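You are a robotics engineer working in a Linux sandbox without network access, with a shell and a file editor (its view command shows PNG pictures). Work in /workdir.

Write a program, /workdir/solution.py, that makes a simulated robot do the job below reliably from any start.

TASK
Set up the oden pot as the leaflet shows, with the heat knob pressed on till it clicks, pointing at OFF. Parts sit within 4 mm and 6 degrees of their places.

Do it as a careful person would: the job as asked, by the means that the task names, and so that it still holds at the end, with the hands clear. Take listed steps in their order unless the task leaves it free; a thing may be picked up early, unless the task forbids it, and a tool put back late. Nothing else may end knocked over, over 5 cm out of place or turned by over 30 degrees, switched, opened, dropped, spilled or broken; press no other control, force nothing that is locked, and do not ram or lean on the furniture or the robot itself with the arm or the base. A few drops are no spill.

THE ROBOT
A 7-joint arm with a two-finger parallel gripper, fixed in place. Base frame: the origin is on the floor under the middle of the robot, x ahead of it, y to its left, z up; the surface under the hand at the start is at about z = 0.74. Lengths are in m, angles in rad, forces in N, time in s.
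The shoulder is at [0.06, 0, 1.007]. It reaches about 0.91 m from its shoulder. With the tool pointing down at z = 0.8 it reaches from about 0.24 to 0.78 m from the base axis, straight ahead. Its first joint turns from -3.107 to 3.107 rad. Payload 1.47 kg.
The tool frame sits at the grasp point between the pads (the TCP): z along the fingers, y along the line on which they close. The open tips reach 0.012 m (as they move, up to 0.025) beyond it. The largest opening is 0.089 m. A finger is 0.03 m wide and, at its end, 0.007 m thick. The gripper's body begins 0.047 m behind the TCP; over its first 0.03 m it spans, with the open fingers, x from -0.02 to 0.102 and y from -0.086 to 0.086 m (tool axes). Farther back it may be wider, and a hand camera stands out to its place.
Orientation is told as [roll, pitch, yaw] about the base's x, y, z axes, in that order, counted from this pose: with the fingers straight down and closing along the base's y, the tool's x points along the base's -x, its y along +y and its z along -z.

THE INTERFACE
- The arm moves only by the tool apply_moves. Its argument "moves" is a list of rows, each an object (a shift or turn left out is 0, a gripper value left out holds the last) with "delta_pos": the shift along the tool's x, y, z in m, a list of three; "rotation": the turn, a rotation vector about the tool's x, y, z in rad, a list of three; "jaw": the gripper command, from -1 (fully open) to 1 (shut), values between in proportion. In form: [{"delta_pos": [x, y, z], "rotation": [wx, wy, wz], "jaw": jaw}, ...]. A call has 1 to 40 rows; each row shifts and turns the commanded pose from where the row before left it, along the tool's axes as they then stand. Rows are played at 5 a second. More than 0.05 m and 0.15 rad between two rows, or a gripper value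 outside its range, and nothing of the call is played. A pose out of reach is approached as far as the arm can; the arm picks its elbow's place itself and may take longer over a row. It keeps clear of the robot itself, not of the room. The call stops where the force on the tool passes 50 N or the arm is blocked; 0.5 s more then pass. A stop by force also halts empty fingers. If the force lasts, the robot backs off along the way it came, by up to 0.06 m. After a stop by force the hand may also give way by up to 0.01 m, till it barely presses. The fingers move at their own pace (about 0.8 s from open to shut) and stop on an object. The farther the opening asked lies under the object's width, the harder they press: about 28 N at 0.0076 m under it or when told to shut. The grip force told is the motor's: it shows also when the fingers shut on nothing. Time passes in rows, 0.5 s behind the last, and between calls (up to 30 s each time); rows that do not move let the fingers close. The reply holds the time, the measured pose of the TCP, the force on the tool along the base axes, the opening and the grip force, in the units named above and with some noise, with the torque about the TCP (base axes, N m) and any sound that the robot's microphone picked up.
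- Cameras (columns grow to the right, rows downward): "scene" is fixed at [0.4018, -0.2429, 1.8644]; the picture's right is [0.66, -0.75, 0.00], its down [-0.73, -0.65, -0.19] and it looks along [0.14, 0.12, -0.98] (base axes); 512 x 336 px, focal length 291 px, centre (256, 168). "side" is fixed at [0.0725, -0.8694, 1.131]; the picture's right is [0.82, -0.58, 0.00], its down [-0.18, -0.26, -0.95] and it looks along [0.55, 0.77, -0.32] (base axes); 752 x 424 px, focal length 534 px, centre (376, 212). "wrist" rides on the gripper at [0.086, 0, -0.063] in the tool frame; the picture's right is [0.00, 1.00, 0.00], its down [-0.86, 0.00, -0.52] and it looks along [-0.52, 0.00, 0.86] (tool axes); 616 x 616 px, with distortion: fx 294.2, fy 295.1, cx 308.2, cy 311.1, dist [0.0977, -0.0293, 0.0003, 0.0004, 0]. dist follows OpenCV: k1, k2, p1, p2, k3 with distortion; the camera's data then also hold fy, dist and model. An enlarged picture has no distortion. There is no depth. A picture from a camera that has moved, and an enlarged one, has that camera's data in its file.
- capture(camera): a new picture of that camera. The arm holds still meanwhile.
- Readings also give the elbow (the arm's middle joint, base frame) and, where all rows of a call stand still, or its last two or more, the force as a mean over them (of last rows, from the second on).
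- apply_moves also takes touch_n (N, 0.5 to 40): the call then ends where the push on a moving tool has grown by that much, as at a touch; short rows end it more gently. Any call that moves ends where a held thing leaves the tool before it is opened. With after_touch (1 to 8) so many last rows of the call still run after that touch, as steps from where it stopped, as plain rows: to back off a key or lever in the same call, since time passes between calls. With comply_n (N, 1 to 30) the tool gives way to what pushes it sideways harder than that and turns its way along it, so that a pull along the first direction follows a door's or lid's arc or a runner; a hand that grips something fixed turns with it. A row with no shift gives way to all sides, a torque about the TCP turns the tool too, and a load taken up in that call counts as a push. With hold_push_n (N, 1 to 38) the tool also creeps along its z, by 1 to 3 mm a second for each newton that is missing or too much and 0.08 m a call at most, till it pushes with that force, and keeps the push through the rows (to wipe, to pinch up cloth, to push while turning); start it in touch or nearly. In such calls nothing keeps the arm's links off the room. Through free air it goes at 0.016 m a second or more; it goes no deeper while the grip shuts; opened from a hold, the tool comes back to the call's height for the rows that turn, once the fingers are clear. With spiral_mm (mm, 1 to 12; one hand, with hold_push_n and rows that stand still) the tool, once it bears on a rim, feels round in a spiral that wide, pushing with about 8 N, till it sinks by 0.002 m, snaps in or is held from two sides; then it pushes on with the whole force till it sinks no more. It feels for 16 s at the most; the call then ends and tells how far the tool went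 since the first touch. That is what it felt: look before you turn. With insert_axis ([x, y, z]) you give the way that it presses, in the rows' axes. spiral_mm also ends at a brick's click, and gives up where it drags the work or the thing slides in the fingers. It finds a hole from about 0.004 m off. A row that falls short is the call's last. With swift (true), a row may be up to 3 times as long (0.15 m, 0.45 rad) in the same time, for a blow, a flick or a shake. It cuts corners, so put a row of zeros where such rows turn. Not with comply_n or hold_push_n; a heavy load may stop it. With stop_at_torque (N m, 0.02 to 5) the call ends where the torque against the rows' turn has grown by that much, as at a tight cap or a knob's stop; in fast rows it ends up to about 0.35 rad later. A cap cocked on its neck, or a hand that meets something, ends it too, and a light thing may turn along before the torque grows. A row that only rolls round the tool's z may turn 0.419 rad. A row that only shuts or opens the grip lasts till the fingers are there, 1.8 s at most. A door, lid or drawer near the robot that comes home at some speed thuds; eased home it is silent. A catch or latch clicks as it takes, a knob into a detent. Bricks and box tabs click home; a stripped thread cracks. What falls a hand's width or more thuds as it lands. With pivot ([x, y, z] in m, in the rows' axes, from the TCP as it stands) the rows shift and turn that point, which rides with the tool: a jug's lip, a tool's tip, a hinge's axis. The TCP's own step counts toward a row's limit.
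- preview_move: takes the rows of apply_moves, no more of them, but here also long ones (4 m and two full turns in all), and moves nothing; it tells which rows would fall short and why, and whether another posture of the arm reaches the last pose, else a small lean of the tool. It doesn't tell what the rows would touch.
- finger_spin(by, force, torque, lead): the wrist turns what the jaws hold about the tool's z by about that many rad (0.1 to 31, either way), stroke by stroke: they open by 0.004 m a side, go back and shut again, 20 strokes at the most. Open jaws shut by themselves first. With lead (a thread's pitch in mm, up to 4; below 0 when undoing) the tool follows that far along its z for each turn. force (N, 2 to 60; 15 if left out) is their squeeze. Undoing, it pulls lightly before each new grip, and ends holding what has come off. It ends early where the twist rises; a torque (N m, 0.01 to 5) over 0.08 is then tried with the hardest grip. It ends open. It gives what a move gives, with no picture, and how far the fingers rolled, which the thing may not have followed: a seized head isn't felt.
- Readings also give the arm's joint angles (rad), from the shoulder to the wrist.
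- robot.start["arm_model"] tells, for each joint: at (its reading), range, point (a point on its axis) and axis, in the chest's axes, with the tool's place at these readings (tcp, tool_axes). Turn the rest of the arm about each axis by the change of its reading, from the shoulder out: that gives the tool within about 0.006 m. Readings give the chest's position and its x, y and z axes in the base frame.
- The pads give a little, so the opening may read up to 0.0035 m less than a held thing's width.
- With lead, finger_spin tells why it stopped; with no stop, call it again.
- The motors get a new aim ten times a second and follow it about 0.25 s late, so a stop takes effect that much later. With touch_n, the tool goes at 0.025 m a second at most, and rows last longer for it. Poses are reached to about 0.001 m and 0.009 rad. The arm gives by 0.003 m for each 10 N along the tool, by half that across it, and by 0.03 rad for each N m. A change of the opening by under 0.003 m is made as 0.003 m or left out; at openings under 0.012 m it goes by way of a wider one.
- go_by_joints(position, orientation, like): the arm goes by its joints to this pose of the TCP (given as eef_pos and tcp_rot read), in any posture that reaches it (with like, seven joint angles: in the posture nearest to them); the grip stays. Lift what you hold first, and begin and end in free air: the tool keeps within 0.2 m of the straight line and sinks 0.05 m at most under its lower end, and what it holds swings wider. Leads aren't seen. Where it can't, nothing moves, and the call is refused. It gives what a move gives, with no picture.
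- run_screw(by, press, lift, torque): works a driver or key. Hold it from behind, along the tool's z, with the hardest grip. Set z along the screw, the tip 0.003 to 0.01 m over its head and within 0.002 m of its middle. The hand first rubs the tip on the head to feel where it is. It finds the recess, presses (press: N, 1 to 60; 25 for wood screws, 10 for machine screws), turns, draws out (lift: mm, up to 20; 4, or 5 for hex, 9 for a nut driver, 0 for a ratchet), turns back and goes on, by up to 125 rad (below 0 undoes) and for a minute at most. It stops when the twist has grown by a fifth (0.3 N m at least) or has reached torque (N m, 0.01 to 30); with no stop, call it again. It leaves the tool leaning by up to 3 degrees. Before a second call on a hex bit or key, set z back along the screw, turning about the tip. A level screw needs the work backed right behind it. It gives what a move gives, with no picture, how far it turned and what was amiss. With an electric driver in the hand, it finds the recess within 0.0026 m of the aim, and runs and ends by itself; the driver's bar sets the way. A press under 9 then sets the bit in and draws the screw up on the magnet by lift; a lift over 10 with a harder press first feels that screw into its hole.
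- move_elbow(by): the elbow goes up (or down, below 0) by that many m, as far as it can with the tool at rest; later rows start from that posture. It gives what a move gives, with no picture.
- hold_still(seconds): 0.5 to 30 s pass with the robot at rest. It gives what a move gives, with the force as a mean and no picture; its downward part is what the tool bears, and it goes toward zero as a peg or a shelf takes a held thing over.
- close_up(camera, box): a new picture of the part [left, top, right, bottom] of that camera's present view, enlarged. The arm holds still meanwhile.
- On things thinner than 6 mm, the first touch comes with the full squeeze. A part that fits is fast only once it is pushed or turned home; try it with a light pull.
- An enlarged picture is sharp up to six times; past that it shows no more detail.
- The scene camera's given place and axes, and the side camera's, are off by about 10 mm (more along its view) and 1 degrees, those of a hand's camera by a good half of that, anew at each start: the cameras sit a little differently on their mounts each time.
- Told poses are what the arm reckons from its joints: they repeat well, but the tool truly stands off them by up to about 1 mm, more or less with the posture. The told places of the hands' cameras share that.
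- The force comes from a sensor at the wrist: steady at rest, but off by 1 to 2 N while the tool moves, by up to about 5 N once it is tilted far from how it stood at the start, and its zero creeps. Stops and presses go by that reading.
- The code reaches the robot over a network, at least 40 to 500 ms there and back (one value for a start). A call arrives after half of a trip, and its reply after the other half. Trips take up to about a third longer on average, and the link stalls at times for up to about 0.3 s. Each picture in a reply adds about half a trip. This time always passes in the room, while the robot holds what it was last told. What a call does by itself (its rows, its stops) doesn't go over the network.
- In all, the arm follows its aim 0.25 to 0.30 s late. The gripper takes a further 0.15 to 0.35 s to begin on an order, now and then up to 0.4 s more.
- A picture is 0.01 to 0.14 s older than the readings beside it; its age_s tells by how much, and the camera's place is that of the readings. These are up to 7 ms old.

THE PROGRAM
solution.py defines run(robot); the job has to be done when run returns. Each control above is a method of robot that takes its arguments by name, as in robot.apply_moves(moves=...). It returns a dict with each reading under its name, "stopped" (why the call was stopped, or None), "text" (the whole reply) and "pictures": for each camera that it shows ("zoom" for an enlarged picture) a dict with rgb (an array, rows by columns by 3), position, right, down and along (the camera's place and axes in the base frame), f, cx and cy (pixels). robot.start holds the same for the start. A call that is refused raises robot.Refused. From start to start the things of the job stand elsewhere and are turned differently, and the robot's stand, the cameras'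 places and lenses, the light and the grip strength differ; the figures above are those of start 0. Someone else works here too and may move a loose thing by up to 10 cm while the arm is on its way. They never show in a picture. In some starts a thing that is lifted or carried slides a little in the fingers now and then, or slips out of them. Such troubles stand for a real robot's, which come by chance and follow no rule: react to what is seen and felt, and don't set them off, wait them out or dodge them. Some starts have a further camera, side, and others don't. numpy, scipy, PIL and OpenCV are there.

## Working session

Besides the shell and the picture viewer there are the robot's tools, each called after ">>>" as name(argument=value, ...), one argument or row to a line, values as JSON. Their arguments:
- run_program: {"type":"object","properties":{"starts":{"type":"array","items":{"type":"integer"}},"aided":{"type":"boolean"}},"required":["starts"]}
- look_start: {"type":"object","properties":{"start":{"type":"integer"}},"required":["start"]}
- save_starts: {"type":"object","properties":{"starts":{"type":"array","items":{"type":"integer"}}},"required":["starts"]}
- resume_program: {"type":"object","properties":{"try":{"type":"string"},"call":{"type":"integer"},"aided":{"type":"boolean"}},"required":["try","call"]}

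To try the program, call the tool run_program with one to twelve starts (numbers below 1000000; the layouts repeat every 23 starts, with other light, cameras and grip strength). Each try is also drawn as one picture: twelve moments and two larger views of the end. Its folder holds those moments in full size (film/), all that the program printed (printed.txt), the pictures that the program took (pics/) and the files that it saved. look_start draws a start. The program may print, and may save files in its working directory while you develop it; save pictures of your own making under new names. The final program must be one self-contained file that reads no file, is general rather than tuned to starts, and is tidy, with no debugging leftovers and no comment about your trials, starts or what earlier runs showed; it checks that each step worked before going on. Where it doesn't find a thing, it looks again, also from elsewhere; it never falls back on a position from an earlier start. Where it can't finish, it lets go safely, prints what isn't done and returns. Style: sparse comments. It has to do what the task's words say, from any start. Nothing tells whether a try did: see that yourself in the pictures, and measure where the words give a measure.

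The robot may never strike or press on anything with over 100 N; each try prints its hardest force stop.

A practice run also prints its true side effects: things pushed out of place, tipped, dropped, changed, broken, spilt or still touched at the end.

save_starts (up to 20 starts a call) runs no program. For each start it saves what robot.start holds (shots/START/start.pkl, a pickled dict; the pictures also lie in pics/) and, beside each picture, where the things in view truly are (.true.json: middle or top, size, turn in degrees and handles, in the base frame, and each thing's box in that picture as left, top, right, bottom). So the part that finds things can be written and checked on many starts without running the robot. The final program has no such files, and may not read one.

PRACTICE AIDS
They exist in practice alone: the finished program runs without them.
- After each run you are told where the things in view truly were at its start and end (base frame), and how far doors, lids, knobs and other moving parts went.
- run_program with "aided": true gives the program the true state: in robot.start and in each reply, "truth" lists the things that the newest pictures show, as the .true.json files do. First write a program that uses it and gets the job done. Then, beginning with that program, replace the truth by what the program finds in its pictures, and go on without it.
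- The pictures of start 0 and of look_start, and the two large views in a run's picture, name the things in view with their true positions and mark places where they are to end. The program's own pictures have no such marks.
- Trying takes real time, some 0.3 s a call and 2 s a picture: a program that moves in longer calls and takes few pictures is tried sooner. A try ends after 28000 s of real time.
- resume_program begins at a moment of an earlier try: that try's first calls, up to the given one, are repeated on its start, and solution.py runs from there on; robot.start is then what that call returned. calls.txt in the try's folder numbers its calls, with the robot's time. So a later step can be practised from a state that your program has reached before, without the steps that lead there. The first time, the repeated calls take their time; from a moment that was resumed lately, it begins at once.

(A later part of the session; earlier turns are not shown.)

```bash
cd /workdir/dev; ls; wc -l src/*; cat build.sh; cat src/a_geom.py src/b_kinds.py
```

```text
base0.py
base1.py
build.sh
cal14.pkl
cal2_14.pkl
cal_005_start21.pkl
cal_006_start14.pkl
cals.pkl
chk.py
ed.py
er.py
er2.py
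i0.pkl
i1.pkl
lib.py
m.py
m2.py
m3.py
m4.py
m_heater.py
m_parts.py
mont.py
n.sh
o0.txt
o1.txt
par.sh
plantest.py
resume.txt
src
src_014
src_017
src_020
st.py
t1.py
t10.py
t11.py
t12.py
t13.py
t14.py
t15.py
t2.py
t3.py
t4.py
t5.py
t6.py
t7.py
t8.py
t9.py
tt.py
world0.pkl
world1.pkl
   215 src/a_geom.py
   150 src/b_kinds.py
   147 src/c_arm.py
   128 src/d_view.py
   180 src/e_plan.py
   227 src/f_find.py
   772 src/g_job.py
    38 src/x1.py
    36 src/x_drops.py
    26 src/x_resume.py
    38 src/y_truth.py
    46 src/z_aid.py
    15 src/zz_run.py
  2018 total
cd /workdir/dev/src && cat [a-g]_*.py z_aid.py $1 zz_run.py > /workdir/solution.py && python -c "import ast;ast.parse(open('/workdir/solution.py').read())" && python -m pyflakes /workdir/solution.py 2>/dev/null | head
"""Sets up the oden pot in the leaflet's order, measuring everything with the hand camera."""
from collections import namedtuple
from itertools import chain, islice, product

import cv2
import numpy as np
from scipy.optimize import least_squares
from scipy.spatial import ConvexHull
from scipy.spatial.transform import Rotation

MM = 1e-3
PI = np.pi
TABLE = 0.74
SHOULDER = np.array([0.06, 0.0])
DOWN = np.diag([1.0, -1.0, -1.0])
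RANDOM = np.random.default_rng(0)


class Trouble(Exception):
    """A step did not work out."""


class Stuck(Exception):
    """There is no way to go on."""


# ---------------------------------------------------------------- geometry

def turn(vector):
    return cv2.Rodrigues(np.array(vector, float))[0]


def about_z(angle):
    return turn([0, 0, angle])


def rotvec(R):
    return Rotation.from_matrix(R[:3, :3]).as_rotvec()


def frame(position=(0, 0, 0), R=np.eye(3)):
    T = np.eye(4)
    T[:3, :3], T[:3, 3] = R, position
    return T


def straight(T):
    """Takes the rounding errors out of a frame."""
    return frame(T[:3, 3], turn(rotvec(T)))


def upright(x, y, z, yaw=0.0):
    return frame((x, y, z), about_z(yaw))


def inverse(T):
    return frame(-T[:3, :3].T @ T[:3, 3], T[:3, :3].T)


def apply(T, points):
    return np.asarray(points) @ T[:3, :3].T + T[:3, 3]


def shifted(T, x=0.0, y=0.0, z=0.0):
    return frame((x, y, z)) @ T


def yaw_of(T):
    return np.arctan2(T[1, 0] - T[0, 1], T[0, 0] + T[1, 1])


def tilt_of(T):
    return np.arccos(np.clip(T[2, 2], -1, 1))


def wrap(angle, period=2 * PI):
    return (angle + period / 2) % period - period / 2


def unit(vectors):
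    return vectors / (np.linalg.norm(vectors, axis=-1, keepdims=True) + 1e-12)


def to_polar(T):
    """Radius, azimuth, height, lean (two values) and heading of a tool pose, seen from the shoulder."""
    x, y = T[:2, 3] - SHOULDER
    azimuth = np.arctan2(y, x)
    R = about_z(-azimuth) @ T[:3, :3]
    lean = unit(np.cross([0, 0, -1.0], R[:, 2])) * np.arccos(np.clip(-R[2, 2], -1, 1))
    flat = turn(-lean) @ R
    return np.array([np.hypot(x, y), azimuth, T[2, 3], lean[0], lean[1], np.arctan2(flat[1, 0], flat[0, 0])])


def from_polar(state):
    radius, azimuth, height, lean_x, lean_y, heading = state
    x, y = SHOULDER + radius * np.array([np.cos(azimuth), np.sin(azimuth)])
    return frame((x, y, height), about_z(azimuth) @ turn([lean_x, lean_y, 0]) @ about_z(heading) @ DOWN)


def oblong(x0, x1, y0, y1, z):
    return np.array([[x0, y0, z], [x1, y0, z], [x1, y1, z], [x0, y1, z]]) * MM


def ring(radius, z, x=0.0, y=0.0, count=16):
    a = (np.arange(count) + 0.5) * 2 * PI / count
    return np.c_[x + radius * np.cos(a), y + radius * np.sin(a), np.full(count, z)] * MM


def along(a, b, spacing):
    return np.linspace(a, b, int(np.linalg.norm(b - a) / spacing) + 2)


class Solid:
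    """A convex body between two outlines."""

    def __init__(self, first, second):
        self.first, self.second = first, second
        self.corners = np.vstack([first, second])
        self.planes = np.unique(ConvexHull(self.corners).equations.round(6), axis=0)

    def skin(self, spacing):
        """Points on its sides and ends."""
        rims = []
        for outline in (self.first, self.second):
            centre = outline.mean(0)
            for share in np.linspace(0, 1, int(np.abs(outline - centre).max() / spacing) + 2)[1:-1]:
                rims.append(centre + share * (outline - centre))
        for share in np.linspace(0, 1, int(np.abs(self.second - self.first).max() / spacing) + 2):
            rims.append(self.first + share * (self.second - self.first))
        return np.vstack([along(a, b, spacing)[1:] for rim in rims for a, b in zip(rim, np.roll(rim, 1, 0))])

    def hides(self, eye, points, margin):
        """Which points are behind it, seen from the eye; a margin above zero swells it."""
        normals, offsets = self.planes[:, :3], self.planes[:, 3] - margin
        here, there = points @ normals.T + offsets, normals @ eye + offsets
        cross = here / np.where(here == there, 1e-12, here - there)
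        enter = np.where(here > 0, np.where(there > 0, 2, cross), 0).max(1)
        leave = np.where((here <= 0) & (there > 0), cross, 1).min(1)
        return enter < leave

    def distances(self, eye, rays):
        """How far along each ray it lies; infinite where the ray misses it."""
        planes = self.planes.astype(np.float32)
        rates = planes[:, :3] @ rays.T
        cross = -(planes[:, :3] @ eye + planes[:, 3])[:, None] / np.where(rates == 0, 1e-9, rates)
        enter, leave = np.where(rates < 0, cross, 0).max(0), np.where(rates >= 0, cross, np.inf).min(0)
        return np.where(enter < leave, enter, np.inf)


def box(x0, x1, y0, y1, z0, z1):
    return Solid(oblong(x0, x1, y0, y1, z0), oblong(x0, x1, y0, y1, z1))


def drum(r0, r1, z0, z1, x=0.0, y=0.0):
    return Solid(ring(r0, z0, x, y), ring(r1, z1, x, y))


def tray(x, y, wall, floor, top):
    return [box(-x, x, -y, y, 0, floor), box(-x, x, -y, wall - y, 0, top), box(-x, x, y - wall, y, 0, top),
            box(-x, wall - x, -y, y, 0, top), box(x - wall, x, -y, y, 0, top)]


# An edge point is a row: place, direction, the normals of its two faces, and 1 if it only shows as a contour.

UP = np.array([0, 0, 1.0])


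def stroke(a, b, first, second, spacing=5.0, contour=0):
    a, b = np.array(a, float), np.array(b, float)
    count = max(2, int(np.linalg.norm(b - a) / spacing))
    points = a + (b - a) * np.linspace(0, 1, count + 2)[1:-1, None]
    return np.c_[points * MM, np.tile(np.r_[unit(b - a), first, second, contour], (count, 1))]


def outline(corners, normal, spacing=5.0):
    return np.vstack([stroke(a, b, normal, normal, spacing) for a, b in zip(corners, np.roll(corners, -1, 0))])


def brim(x0, x1, y0, y1, z, up=1, out=1, spacing=5.0):
    """The four edges between a level face and the walls that face out or in."""
    corners = oblong(x0, x1, y0, y1, z) / MM
    return np.vstack([stroke(a, b, up * UP, out * unit(np.cross(b - a, UP)), spacing)
                      for a, b in zip(corners, np.roll(corners, -1, 0))])


def posts(x, y, z0, z1, spacing=5.0):
    return np.vstack([stroke((i * x, j * y, z0), (i * x, j * y, z1), (i, 0, 0), (0, j, 0), spacing)
                      for i, j in product((1, -1), repeat=2)])


def circle(radius, z, first=(0, 1), second=(0, 1), x=0.0, y=0.0, count=36):
    """The faces' normals are given as outward and upward parts."""
    out = ring(1 / MM, 0, count=count)
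    return np.c_[ring(radius, z, x, y, count), np.cross(UP, out), first[0] * out + first[1] * UP,
                 second[0] * out + second[1] * UP, np.zeros(count)]


def flank(r0, r1, z0, z1, spacing=5.0):
    out = ring(1 / MM, 0, count=32)
    normals = np.roll(out, 1, 0) + out + 2 * (r0 - r1) / (z1 - z0) * UP
    return np.vstack([stroke(r0 * o + z0 * UP, r1 * o + z1 * UP, a, b, spacing, 1)
                      for o, a, b in zip(out, normals, np.roll(normals, -1, 0))])


def dots(places, z):
    """Points that show from all sides."""
    return np.array([[x * MM, y * MM, z * MM, 1, 0, 0, *UP, *-UP, 0] for x, y in places])


def facing(edges, eyes):
    """Which edge points are turned to each eye."""
    first, second = [eyes @ n.T > (n * edges[:, :3]).sum(1) for n in (edges[:, 6:9], edges[:, 9:12])]
    return np.where(edges[:, 12] > 0, first != second, first | second)


# ---------------------------------------------------------------- the things (mm, from the middle of their foot)

# across: the closing line's angle, None on round things; floor: lowest height for the fingertips;
# slack: how far the closing line may be off, so that the thing turns into line; rough: a cost, on grips that
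# only serve to set it down elsewhere; side: the roll about x after which this is a grip from above.
Grip = namedtuple('Grip', 'x y across floor width opening slack rough side', defaults=(0.0, 0.0, 0.0))


# Bounds on warmth, greenness and brightness, counted from the table's colour.
COLOURS = {'table': ((-1, -1, -9), (0.1, 1, 9)), 'grey': ((0.22, -0.04, -9), (0.52, 0.04, 9)),
           'white': ((0.22, -0.04, 0.15), (0.52, 0.04, 9)), 'dark': ((0.2, -0.04, -9), (0.5, 0.06, -0.15)),
           'wood': ((0.58, 0.025, -9), (1.2, 0.16, 9)), 'brown': ((0.55, -0.2, -9), (1.3, -0.02, 0.3)),
           'cool': ((-1, -1, -9), (0.5, 1, 9)), 'warm': ((0.35, -0.03, -9), (1.2, 0.16, 9)),
           'copper': ((1.0, -1, -9), (9, 0.02, -0.1)), 'yellow': ((0.4, 0.05, -9), (1.5, 1, 9))}


class Kind:
    """period: the turn after which it looks the same; sides: the quarter turns by which it can topple."""

    def __init__(self, name, solids, edges, paint, period, grips=(), details=(), sides=0):
        self.name, self.solids, self.period, self.grips, self.sides = name, solids, period, grips, sides
        self.round = any(grip.across is None for grip in grips)
        self.edges = np.vstack([*edges, *details])
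        self.sketch = np.random.default_rng(0).permutation(np.vstack(edges))[:200]
        self.paint = np.vstack([np.zeros((0, 13))] + list(paint.values()))
        self.tints = np.array([list(COLOURS).index(colour) for colour, spots in paint.items() for _ in spots], int)
        self.skin = np.vstack([solid.skin(0.012) for solid in solids])
        self.height = self.skin[:, 2].max()
        self.radius = np.linalg.norm(self.skin[:, :2], axis=1).max()
        self.middle = frame((0, 0, self.height / 2))

    def rolled(self, angle):
        """A turn about the line through its middle along x."""
        return self.middle @ frame(R=turn([angle, 0, 0])) @ inverse(self.middle)


def divider(name, half, slots, mouth, spots):
    """The slots run from the middle height to the edge at the height of the mouth."""
    edges, holes = [posts(half, 1.5, 0, 56), brim(-half, half, -1.5, 1.5, 56 - mouth, up=np.sign(28 - mouth))], []
    for left, right in zip([-half] + [x + 4.3 for x in slots], [x - 4.3 for x in slots] + [half]):
        edges.append(brim(left, right, -1.5, 1.5, mouth, up=np.sign(mouth - 28)))
    for side, x, end in product((1, -1), slots, (1, -1)):
        edges.append(stroke((x + 2.2 * end, 1.5 * side, 28), (x + 2.2 * end, 1.5 * side, 5 + 0.82 * mouth), (0, side, 0), (0, side, 0), 3))
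    for side, column, z in product((1, -1), range(-8, 9), (32.1, 43.4)):
        x = 12.05 * column
        if abs(x) < half - 8 and min(abs(x - slot) for slot in slots) > 6:
            holes += [np.r_[(x + 2 * i) * MM, 1.5 * side * MM, (z + 2 * j) * MM, j, 0, i, 0, side, 0, 0, side, 0, 0]
                      for i, j in ((1, 0), (-1, 0), (0, 1), (0, -1))]
    grips = [Grip(x, 0, PI / 2, 30, 3, 15) for x in spots]
    grips += [Grip(x, 0, PI / 2, floor, 3, 15, 0, floor / 20 - 1, side)
              for x, floor, side in product((0, 42, -42, half - 24, 24 - half, half - 10, 10 - half), (30, 41, 49), (0, PI))]
    grips += [Grip(x, 0, PI / 2, 27.7, 56, 68, 0, 2, side) for x, side in product((0, 20, -20, 45, -45), (PI / 2, -PI / 2))]
    return Kind(name, [box(-half, half, -1.5, 1.5, 0, 56)], edges, {}, PI, grips, details=holes, sides=2)


def lid(name, period, pierced):
    grips = [Grip(x, 0, PI / 2, 17, 12, 35) for x in (0, 15, -15)]
    grips += [Grip(x, 0, PI / 2, 17, 12, 70, 0.9, 0.5) for x in (0, 25, -25)]
    edges = [brim(-55, 55, -83, 83, 14), brim(-55, 55, -83, 83, 5.3, up=-1), brim(-45.5, 45.5, -5.5, 5.5, 35.5)]
    board, middle = dots(product((-49, 20, 49), (-76, -40, 0, 40, 76)), 12), dots(ring(9 / MM, 0, -16.3 / MM, 39.3 / MM, 5)[:, :2], 10)
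    if pierced:
        edges.append(circle(27, 14, x=-16.3, y=39.3, count=60))
    paint = {'wood': board, 'cool': middle} if pierced else {'wood': np.vstack([board, middle, middle * np.r_[-1, -1, np.ones(11)]])}
    return Kind(name, [box(-55, 55, -83, 83, 5.3, 14), box(-46, 46, -6, 6, 14, 36), box(-45, 45, -70, 70, 0, 5.3)],
                edges, paint, period, grips)


HEATER = Kind('oden heater',
              [box(-156, 156, -95, 95, 0, 24), box(-156, 156, -95, -83, 0, 70), box(-156, 156, 83, 95, 0, 70),
               box(-156, -144, -95, 95, 0, 70), box(82, 156, -95, 95, 0, 70), drum(3, 3, 70, 82, 119, -45),
               drum(25, 25, 70, 80, 119, 42)],
              [outline(oblong(84.2, 154.2, -80, -10, 70.3) / MM, UP, 3), circle(66, 24.7, x=-31, count=80), circle(19.8, 24.7, x=-31),
               brim(-155, 155, -94.4, 94.4, 70, spacing=8), circle(25, 80, x=119, y=42)],
              {'brown': dots([*product((-150, -75, 0, 75, 150), (-89, 89)), (-150, -30), (-150, 30), (95, 3), (145, 3)], 70),
               'white': dots(product((100, 138), (-64, -45, -26)), 70), 'grey': circle(42, 24.7, x=-31, count=8)}, 2 * PI)
STAND = Kind('divider stand', [box(-65, 65, -50, 50, 0, 24)],
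             [brim(-65, 65, -50, 50, 0, up=-1), posts(65, 50, 0, 24)]
             + [brim(-65, 65, *ends, 24, spacing=8) for ends in ((-50, -38.3), (-33.7, -2.3), (2.3, 33.7), (38.3, 50))],
             {'wood': dots(product((-56, -20, 20, 56), (-44, -18, 18, 44)), 22)}, PI)
LEAFLET = Kind('leaflet', [Solid(oblong(0, 193, -210, 210, 0), oblong(136, 142, -210, 210, 265))],
               [outline([(138, 210, 265), (0, 210, 1), (0, -210, 1), (138, -210, 265)], (-0.87, 0, 0.5), 10)],
               {'white': outline([(135, 204, 260), (3, 204, 6), (3, -204, 6), (135, -204, 260)], (-0.87, 0, 0.5), 40)}, 2 * PI)
KNOB = Kind('heat knob', [drum(17, 15.6, 0, 19.2)],
            [circle(15.6, 19.2, (1, 0.3)), circle(17, 0, (1, 0), (0, -1)), flank(17, 17, 0, 11, 3), circle(4, 0, (0, -1), (0, -1), count=16),
             outline([(4.25, 13.2, 20), (4.25, -4, 20), (0, -16.8, 20), (-4.25, -4, 20), (-4.25, 13.2, 20)], UP, 1.5)],
            {'dark': dots(product((-10, 10), (-6, 0, 6)), 15), 'white': stroke((0, -10, 20), (0, 14, 20), UP, UP, 7)},
            2 * PI, [Grip(0, 0, None, 4, 34, 55), Grip(0, 0, None, 3, 34, 55, 0, 0.5, PI)], sides=2)
PAN = Kind('inner pan', tray(110, 80, 2.8, 3.5, 70),
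           [brim(-110, 110, -80, 80, 70), brim(-107.2, 107.2, -77.2, 77.2, 70, out=-1), posts(110, 80, 0, 70, 8),
            brim(-110, 110, -80, 80, 0, up=-1, spacing=12), brim(-107.2, 107.2, -77.2, 77.2, 3.5, up=0, out=-1, spacing=12)],
           {'grey': dots(product((-100, -35, 35, 100), (-70, 0, 70)), 66)}, PI, [Grip(0, y, PI / 2, 48, 3, 25) for y in (78.6, -78.6)])
LONG = divider('long divider', 106, (-36.2, 36.2), 56, (0, 20, -20, 45, -45))
SHORT = divider('short divider', 76, (0,), 0, (28, -28, 42, -42))
SLOTS = ((LONG, 36), (SHORT, 0), (SHORT, -36))
RACK = Kind('loaded stand', STAND.solids + [box(-kind.radius / MM, kind.radius / MM, y - 1.5, y + 1.5, 10, 66) for kind, y in SLOTS],
            [brim(-kind.radius / MM, kind.radius / MM, y + 2.5, y + 5.5, 66) for kind, y in SLOTS] + [STAND.edges[::3]],
            {'warm': dots(product((-45, 0, 45), (-44, -18, 18)), 24)}, 2 * PI)
BASKET = Kind('tofu basket', tray(28, 28, 2, 3, 33) + [box(-25.3, 25.3, -2, 2, 0, 57)],
              [brim(-28, 28, -28, 28, 33, spacing=3), brim(-25.3, 25.3, -2, 2, 57, spacing=3), brim(-27, 27, -27, 27, 0, up=-1),
               posts(27, 27, 0, 32), posts(25.3, 2, 35, 57)],
              {'copper': np.vstack([dots(product((-20, 20), repeat=2), z) for z in (6, 25)] + [dots([(-18, 0), (0, 0), (18, 0)], 48)])}, PI,
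              [Grip(0, 0, PI / 2, 36, 4, 22), Grip(0, 0, PI / 2, 36, 4, 45, 0.6, 0.5),
               Grip(0, 0, 0, 8, 56, 84, 0.3, 0.5), Grip(0, 0, PI / 2, 8, 56, 84, 0.3, 0.5)], sides=1)
PIERCED = lid('pierced lid', 2 * PI, True)
PLAIN = lid('plain lid', PI, False)
WARMER = Kind('sake warmer', [drum(24.7, 24.7, 0, 125)],
              [circle(24.5, 125, (1, 0)), circle(21.5, 125), circle(24.9, 118, (1, 0), (1, 0)), circle(24.9, 100, (1, 0), (1, 0)),
               circle(24.5, 0, (1, 0), (0, -1)), flank(24.5, 24.5, 0, 125, 8)],
              {'yellow': circle(24.9, 109, (1, 0), (1, 0), count=16), 'dark': circle(12, 125, count=6)}, 0,
              [Grip(0, 0, None, 101, 49, 68), Grip(0, 0, None, 50, 49, 68, 0, 0.05)], sides=1)
MUSTARD = Kind('mustard pot', [drum(19, 23.2, 0, 14), drum(23.2, 23.2, 14, 40), drum(21, 18, 40, 46), drum(5, 6, 46, 55)],
               [circle(6, 55, (1, 0), count=16), circle(18.1, 45.9, (1, 1)), circle(20.7, 42.3, (1, 1), (1, 1)),
                circle(23.2, 40, (1, 0), (1, 1)), circle(19, 0, (1, 0), (0, -1)), flank(23.2, 23.2, 16, 40)],
               {'yellow': circle(23.2, 26, (1, 0), (1, 0), count=16), 'brown': circle(12, 46, count=8)}, 0,
               [Grip(0, 0, None, 15, 46, 66)], sides=1)

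FENCE = Kind('room beside the table', [box(0, 300, -600, 600, 0, 500)], [posts(1, 1, 0, 1)], {}, PI)


def joined(things):
    """The first thing with the others in it, as one kind that shows what is seen from above."""
    places = [inverse(things[0].pose) @ thing.pose for thing in things]
    solids = [Solid(apply(T, solid.first), apply(T, solid.second)) for T, thing in zip(places, things) for solid in thing.kind.solids]

    def from_above(rows, T):
        rows = np.c_[apply(T, rows[:, :3]), (rows[:, 3:12].reshape(-1, 3) @ T[:3, :3].T).reshape(-1, 9), rows[:, 12]]
        return rows[~np.any([solid.hides(UP, rows[:, :3], -0.001) for solid in solids], axis=0)]

    kind = things[0].kind
    paint = {list(COLOURS)[tint]: from_above(kind.paint[kind.tints == tint], places[0]) for tint in set(kind.tints)}
    return Kind(kind.name, solids, [from_above(thing.kind.edges, T) for T, thing in zip(places, things)], paint, kind.period)


class Thing:
    """pose is None while it is not known; last is where it was then seen or lost; sure: it needs no closer look."""

    def __init__(self, kind, pose=None):
        self.kind, self.pose, self.last, self.sure, self.placed = kind, pose, None, False, False
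        self.tries, self.failed_holds, self.past_pushes = 0, [], []

    def meets(self, points):
        local = apply(inverse(self.pose), points)
        return any((local @ solid.planes[:, :3].T + solid.planes[:, 3] < 0.001).all(1).any() for solid in self.kind.solids)

    def lose(self):
        self.last = self.last if self.pose is None else self.pose
        self.pose, self.sure, self.placed = None, False, False
```

```bash
cd /workdir/dev; cat src/c_arm.py src/d_view.py
```

```text
# ---------------------------------------------------------------- the arm

def tip_reach(width):
    """How far the fingertips stand beyond the TCP at an opening."""
    return np.interp(width / MM, [0, 12, 34, 50, 70, 89], [24.7, 25.3, 24.8, 23.1, 18.9, 12.5]) * MM


def finger_solids(width):
    """Each finger is a pad, a rib on its back and a knuckle."""
    half, tip = width / MM / 2, tip_reach(width) / MM
    parts = [box(-15, 15, half, half + 7.3, tip - 38, tip), box(-7, 7, half, half + 15, tip - 38, tip - 8),
             Solid(oblong(-15, 15, half, half + 15, tip - 38), oblong(-15, 15, half, half + 42, -47))]
    return parts + [Solid(part.first * [1, -1, 1], part.second * [1, -1, 1]) for part in parts]


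PALM = np.vstack([solid.skin(0.015) for solid in (box(-25, 25, -86, 86, -85, -47), box(0, 104, -30, 30, -95, -45),
                                                  drum(48, 48, -270, -85))])
BALL = unit(np.array([p for p in product(np.linspace(-1, 1, 7), repeat=3) if max(map(abs, p)) == 1 and p[2] <= 0]))
FELL_SHORT = 'the arm fell short'


class Arm:
    def __init__(self, robot):
        self.robot = robot
        start, model = robot.start, robot.start['arm_model']
        chest = frame(start['chest position'], np.array(start['chest axes']).T)
        self.zero, self.limits = np.array(model['at']), np.array(model['range'])
        self.pivots, self.axes = apply(chest, model['point']), unit(np.array(model['axis']) @ chest[:3, :3].T)
        self.tool = chest @ frame(model['tcp'], Rotation.from_matrix(np.array(model['tool_axes']).T).as_matrix())
        self.sounds = []
        self.read(start)
        self.aim = self.pose

    def forward(self, joints):
        R, shift, pivots, axes = np.eye(3), np.zeros(3), [], []
        for pivot, axis, angle in zip(self.pivots, self.axes, joints - self.zero):
            pivots.append(R @ pivot + shift)
            axes.append(R @ axis)
            R = R @ turn(axis * angle)
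            shift = pivots[-1] - R @ pivot
        return frame(shift, R) @ self.tool, np.array(pivots), np.array(axes)

    def solve(self, T):
        """Joint angles for a pose with the elbow up, or None where it is too near the arm's limits."""
        _, azimuth, _, _, _, heading = to_polar(T)
        joints = np.array([azimuth, 0.3, 0, 1.4, 0, 1.3, -heading])
        for _ in range(25):
            now, pivots, axes = self.forward(joints)
            error = np.r_[T[:3, 3] - now[:3, 3], cv2.Rodrigues(T[:3, :3] @ now[:3, :3].T)[0].ravel()]
            if np.abs(error).max() < 1e-4:
                inside = np.all(joints > self.limits[:, 0] + 0.1) and np.all(joints < self.limits[:, 1] - 0.1)
                return joints if inside and 0.66 < joints[3] < 2.7 and joints[5] > 0.12 and abs(joints[6]) < 2.7 else None
            jacobian = np.vstack([np.cross(axes, now[:3, 3] - pivots).T, axes.T])
            jacobian[:, 2] = 0
            step = jacobian.T @ np.linalg.solve(jacobian @ jacobian.T + 1e-5 * np.eye(6), error)
            joints += step * min(1, 0.4 / np.abs(step).max())
            joints[3] = max(joints[3], 0.5)
        return None

    def within_reach(self, T):
        """The pose, leaned outward or righted as far as it takes to reach it."""
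        state = to_polar(T)
        for angle, way in product(np.arange(0, 1.2, 0.04), ([0, 1], unit(state[3:5]))):
            leaned = from_polar(state - angle * np.r_[0, 0, 0, way, 0])
            if self.solve(leaned) is not None:
                return leaned
        return T

    def link_points(self, joints):
        pivots = self.forward(joints)[1]
        wrist, elbow = pivots[5], pivots[3]
        return np.vstack([wrist + 0.075 * BALL] + [wrist + s * (elbow - wrist) + 0.06 * BALL for s in (0.25, 0.5)])

    def read(self, reply):
        R = Rotation.from_euler('xyz', reply['tcp_rot']).as_matrix() @ np.diag([-1.0, 1, -1])
        self.reply, self.pose, self.width = reply, frame(reply['eef_pos'], R), reply['width']
        self.joints = np.array(reply['joint angles'])
        self.sounds += [reply['heard']] if reply.get('heard') else []
        return reply

    def jump(self, T):
        """Goes to a pose by the joints, which also sets the posture right."""
        joints = self.solve(T)
        angles = Rotation.from_matrix(T[:3, :3] @ np.diag([-1.0, 1, -1])).as_euler('xyz')
        try:
            reply = self.robot.go_by_joints(position=T[:3, 3].tolist(), orientation=angles.tolist(),
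                                            like=None if joints is None else joints.tolist())
        except self.robot.Refused:
            return False
        self.read(reply)
        self.aim = self.pose if reply['stopped'] else T
        return not reply['stopped']

    def play(self, poses, **options):
        """Runs through the poses, a row each; tells why it was stopped, if it was."""
        for first in range(0, len(poses), 40):
            batch = [self.aim] + list(poses[first:first + 40])
            steps = [inverse(a) @ b for a, b in zip(batch, batch[1:])]
            rows = [{'delta_pos': step[:3, 3].tolist(), 'rotation': rotvec(step).tolist()} for step in steps]
            stopped = self.read(self.robot.apply_moves(moves=rows, **options))['stopped']
            self.aim = batch[-1]
            if 'out of reach' in self.reply['text'] or np.linalg.norm((self.aim - self.pose)[:3, 3]) > 0.03:
                stopped = stopped or FELL_SHORT
            if stopped:
                kept = np.linalg.norm(rotvec(inverse(self.aim) @ self.pose)) < 0.012
                self.aim = frame(self.pose[:3, 3], (self.aim if kept else self.pose)[:3, :3])
                return stopped
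        return None

    def line(self, T, pace=0.02, **options):
        shift, twist = T[:3, 3] - self.aim[:3, 3], rotvec(inverse(self.aim) @ T)
        count = int(max(np.linalg.norm(shift) / pace, np.linalg.norm(twist) / 0.07)) + 1
        shares = np.arange(1, count + 1) / count
        return self.play([frame(self.aim[:3, 3] + s * shift, self.aim[:3, :3] @ turn(s * twist)) for s in shares], **options)

    def settle(self, T):
        """Goes to a nearby pose and takes out any drift between the aim and the measured pose."""
        for _ in range(3):
            stopped = self.line(T)
            error = inverse(T) @ self.pose
            if stopped or (np.linalg.norm(error[:3, 3]) < 0.001 and np.linalg.norm(rotvec(error)) < 0.01):
                return stopped
            self.aim = self.pose
        return None

    def set_opening(self, width):
        self.read(self.robot.apply_moves(moves=[{'jaw': float(np.clip(1 - width / 0.0445, -1, 1))}, {}]))
        return self.width

    def feel(self):
        return np.array(self.read(self.robot.hold_still(seconds=0.5))['mean force'])


def spread(states, pace):
    """Rows through polar waypoints, easing off at each one."""
    poses = []
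    for a, b in zip(states, states[1:]):
        change = b - a
        length = max(np.linalg.norm(change[:3] * [1, max(a[0], b[0]), 1]) / pace,
                     (abs(change[1] + change[5]) + np.linalg.norm(change[3:5]) + 0.5 * abs(change[1])) / (2.8 * pace))
        if length > 0.01:
            weights = np.ones(int(length) + 2)
            weights[[0, -1]] = 0.5
            poses += [from_polar(a + share * change) for share in np.cumsum(weights) / weights.sum()]
    return poses


# ---------------------------------------------------------------- pictures

CAMERA = frame((0.0862, 0, -0.0637), np.array([[0, 1, 0], [-0.8556, 0, -0.5177], [-0.5177, 0, 0.8556]]).T)
BINS = 8
WIDE = (0.007, 0.005, 0.003, 0.002, 0.001)


def nudge(step):
    return frame(step[:3], turn(step[3:]))


class View:
    """A picture of the hand camera. The mount correction is shared by all views and changes in place."""

    def __init__(self, picture, mount, tool, width):
        self.mount, self.tool, self.width = mount, tool, width
        axes = np.array([picture['right'], picture['down'], picture['along']]).T
        self.told = frame(picture['position'], Rotation.from_matrix(axes).as_matrix())
        self.lens = np.array([[picture['f'], 0, picture['cx'] - 0.5],
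                              [0, picture.get('fy', picture['f']), picture['cy'] - 0.5], [0, 0, 1]])
        self.rgb = np.ascontiguousarray(picture['rgb'])
        if picture.get('dist') is not None:
            bent, self.lens = self.lens, self.lens @ np.diag([1.06, 1.06, 1])
            maps = cv2.initUndistortRectifyMap(bent, np.array(picture['dist'], float), None, self.lens,
                                               self.rgb.shape[1::-1], cv2.CV_32FC1)
            self.rgb = cv2.remap(self.rgb, *maps, cv2.INTER_CUBIC, borderMode=cv2.BORDER_REPLICATE)
        self.size = np.array(self.rgb.shape[1::-1])
        self.image = cv2.GaussianBlur(np.sqrt(self.rgb.astype(np.float32) + 8), (0, 0), 0.8)
        self.cached = None

    def clues(self, table):
        self.cached = self.cached or Clues(self, table)
        return self.cached

    def camera(self):
        return self.told @ nudge(self.mount)

    def matrix(self):
        return self.lens @ inverse(self.camera())[:3]

    def project(self, points):
        matrix = self.matrix()
        pixels = points @ matrix[:, :3].T + matrix[:, 3]
        return pixels[..., :2] / np.maximum(pixels[..., 2:], 0.01)

    def shown(self, kind, pose, others):
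        """The edge points of a thing that nothing hides in this picture."""
        eye = self.camera()[:3, 3]
        edges = kind.edges[facing(kind.edges, apply(inverse(pose), eye))]
        pixels = self.project(apply(pose, edges[:, :3]))
        edges = edges[((pixels > 6) & (pixels < self.size - 6)).all(1)]
        covers = [(pose, kind.solids, -0.001), (self.tool, finger_solids(self.width), 0.001)]
        for place, solids, margin in covers + [(other.pose, other.kind.solids, 0.0005) for other in others]:
            there, points = apply(inverse(place), eye), apply(inverse(place) @ pose, edges[:, :3])
            edges = edges[~np.any([solid.hides(there, points, margin) for solid in solids], axis=0)]
        return edges

    def trace(self, edges, pose, span):
        """Seeks each edge across its course. Gives the planes of sight through the finds, and their contrast."""
        points = apply(pose, edges[:, :3])
        pixels = self.project(points)
        course = unit(self.project(points + 1e-4 * edges[:, 3:6] @ pose[:3, :3].T) - pixels)
        across = course[:, ::-1] * [1, -1]
        reach = np.clip(span * self.lens[0, 0] / apply(inverse(self.camera()), points)[:, 2], 1.5, 24)[:, None]
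        steps = np.arange(-np.ceil(reach.max()) - 2, np.ceil(reach.max()) + 2.1, 0.5)
        grid = (pixels[:, None, None] + steps[:, None, None] * across[:, None, None]
                + np.arange(-2, 3)[:, None] * course[:, None, None]).astype(np.float32).reshape(len(points), -1, 2)
        profile = cv2.remap(self.image, grid[..., 0], grid[..., 1], cv2.INTER_LINEAR, borderMode=cv2.BORDER_REPLICATE)
        profile = profile.reshape(len(points), -1, 5, 3).mean(2)
        slope = np.linalg.norm(profile[:, 2:] - profile[:, :-2], axis=2)
        left, middle, right, steps = slope[:, :-2], slope[:, 1:-1], slope[:, 2:], steps[2:-2]
        merit = ((middle >= left) & (middle > right)) * middle / (middle + 1) * np.exp(-(steps / reach) ** 2) * (abs(steps) <= reach)
        best = np.arange(len(points)), merit.argmax(1)
        offset = steps[best[1]] + 0.25 * (left - right)[best] / np.minimum((left - 2 * middle + right)[best], -1e-6)
        lines = np.c_[across, -(across * pixels).sum(1) - offset]
        return unit(lines @ self.lens), middle[best] * (merit[best] > 0)


Sight = namedtuple('Sight', 'view points planes contrast')


def sights_of(kind, pose, views, others, span):
    shown = [(view, view.shown(kind, pose, others)) for view in views]
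    return [Sight(view, edges[:, :3], *view.trace(edges, pose, span)) for view, edges in shown if len(edges) > 5]


def misses(sight, pose):
    """How far the model's points lie from the edges found, and how far they may."""
    local = apply(inverse(sight.view.camera()) @ pose, sight.points)
    return (local * sight.planes).sum(1), 0.0002 + 0.5 * local[:, 2] / sight.view.lens[0, 0], local


def adjust(pose, sights, prior, freedom, span, mount_freedom=None):
    """Moves a pose onto the edges found. freedom is a frame and the six spreads of the prior in it."""
    axes, spreads = freedom
    for _ in range(5):
        away = inverse(axes) @ pose @ inverse(prior) @ axes
        weights = 1 / np.r_[spreads, np.full(6, 1e-9) if mount_freedom is None else mount_freedom] ** 2
        normal = np.diag(weights)
        pull = -weights * np.r_[away[:3, 3], rotvec(away), sights[0].view.mount * (mount_freedom is not None)]
        for sight in sights:
            miss, noise, local = misses(sight, pose)
            to_axes = inverse(axes) @ sight.view.camera()
            planes = sight.planes @ to_axes[:3, :3].T
            slopes = np.c_[planes, np.cross(apply(to_axes, local), planes), -sight.planes, np.cross(sight.planes, local)]
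            trust = np.clip(sight.contrast / 0.5 - 0.3, 0, 1) / (1 + (miss / (0.6 * noise + 0.2 * span)) ** 2) ** 2
            trust *= min(1, 40 / len(miss)) / noise ** 2
            normal += slopes.T @ (trust[:, None] * slopes)
            pull -= slopes.T @ (trust * miss)
        step = np.linalg.solve(normal, pull)
        pose = axes @ nudge(step[:6]) @ inverse(axes) @ pose
        if mount_freedom is not None:
            sights[0].view.mount += step[6:]
    return straight(pose)


def fit(kind, pose, views, others, freedom, prior=None, spans=(0.003, 0.002, 0.0012, 0.0008), mount_freedom=None):
    """The pose that best matches the edges, and the share of the visible edges that it explains."""
    prior = pose if prior is None else prior
    for span in spans:
        sights = sights_of(kind, pose, views, others, span)
        if not sights:
            return pose, 0.0
        pose = adjust(pose, sights, prior, freedom, span, mount_freedom)
    hits = [(abs(miss) < 1.5 * noise) & (sight.contrast > 0.3) for sight in sights for miss, noise, _ in [misses(sight, pose)]]
    return pose, np.concatenate(hits).sum() / (sum(map(len, hits)) + 10)
```

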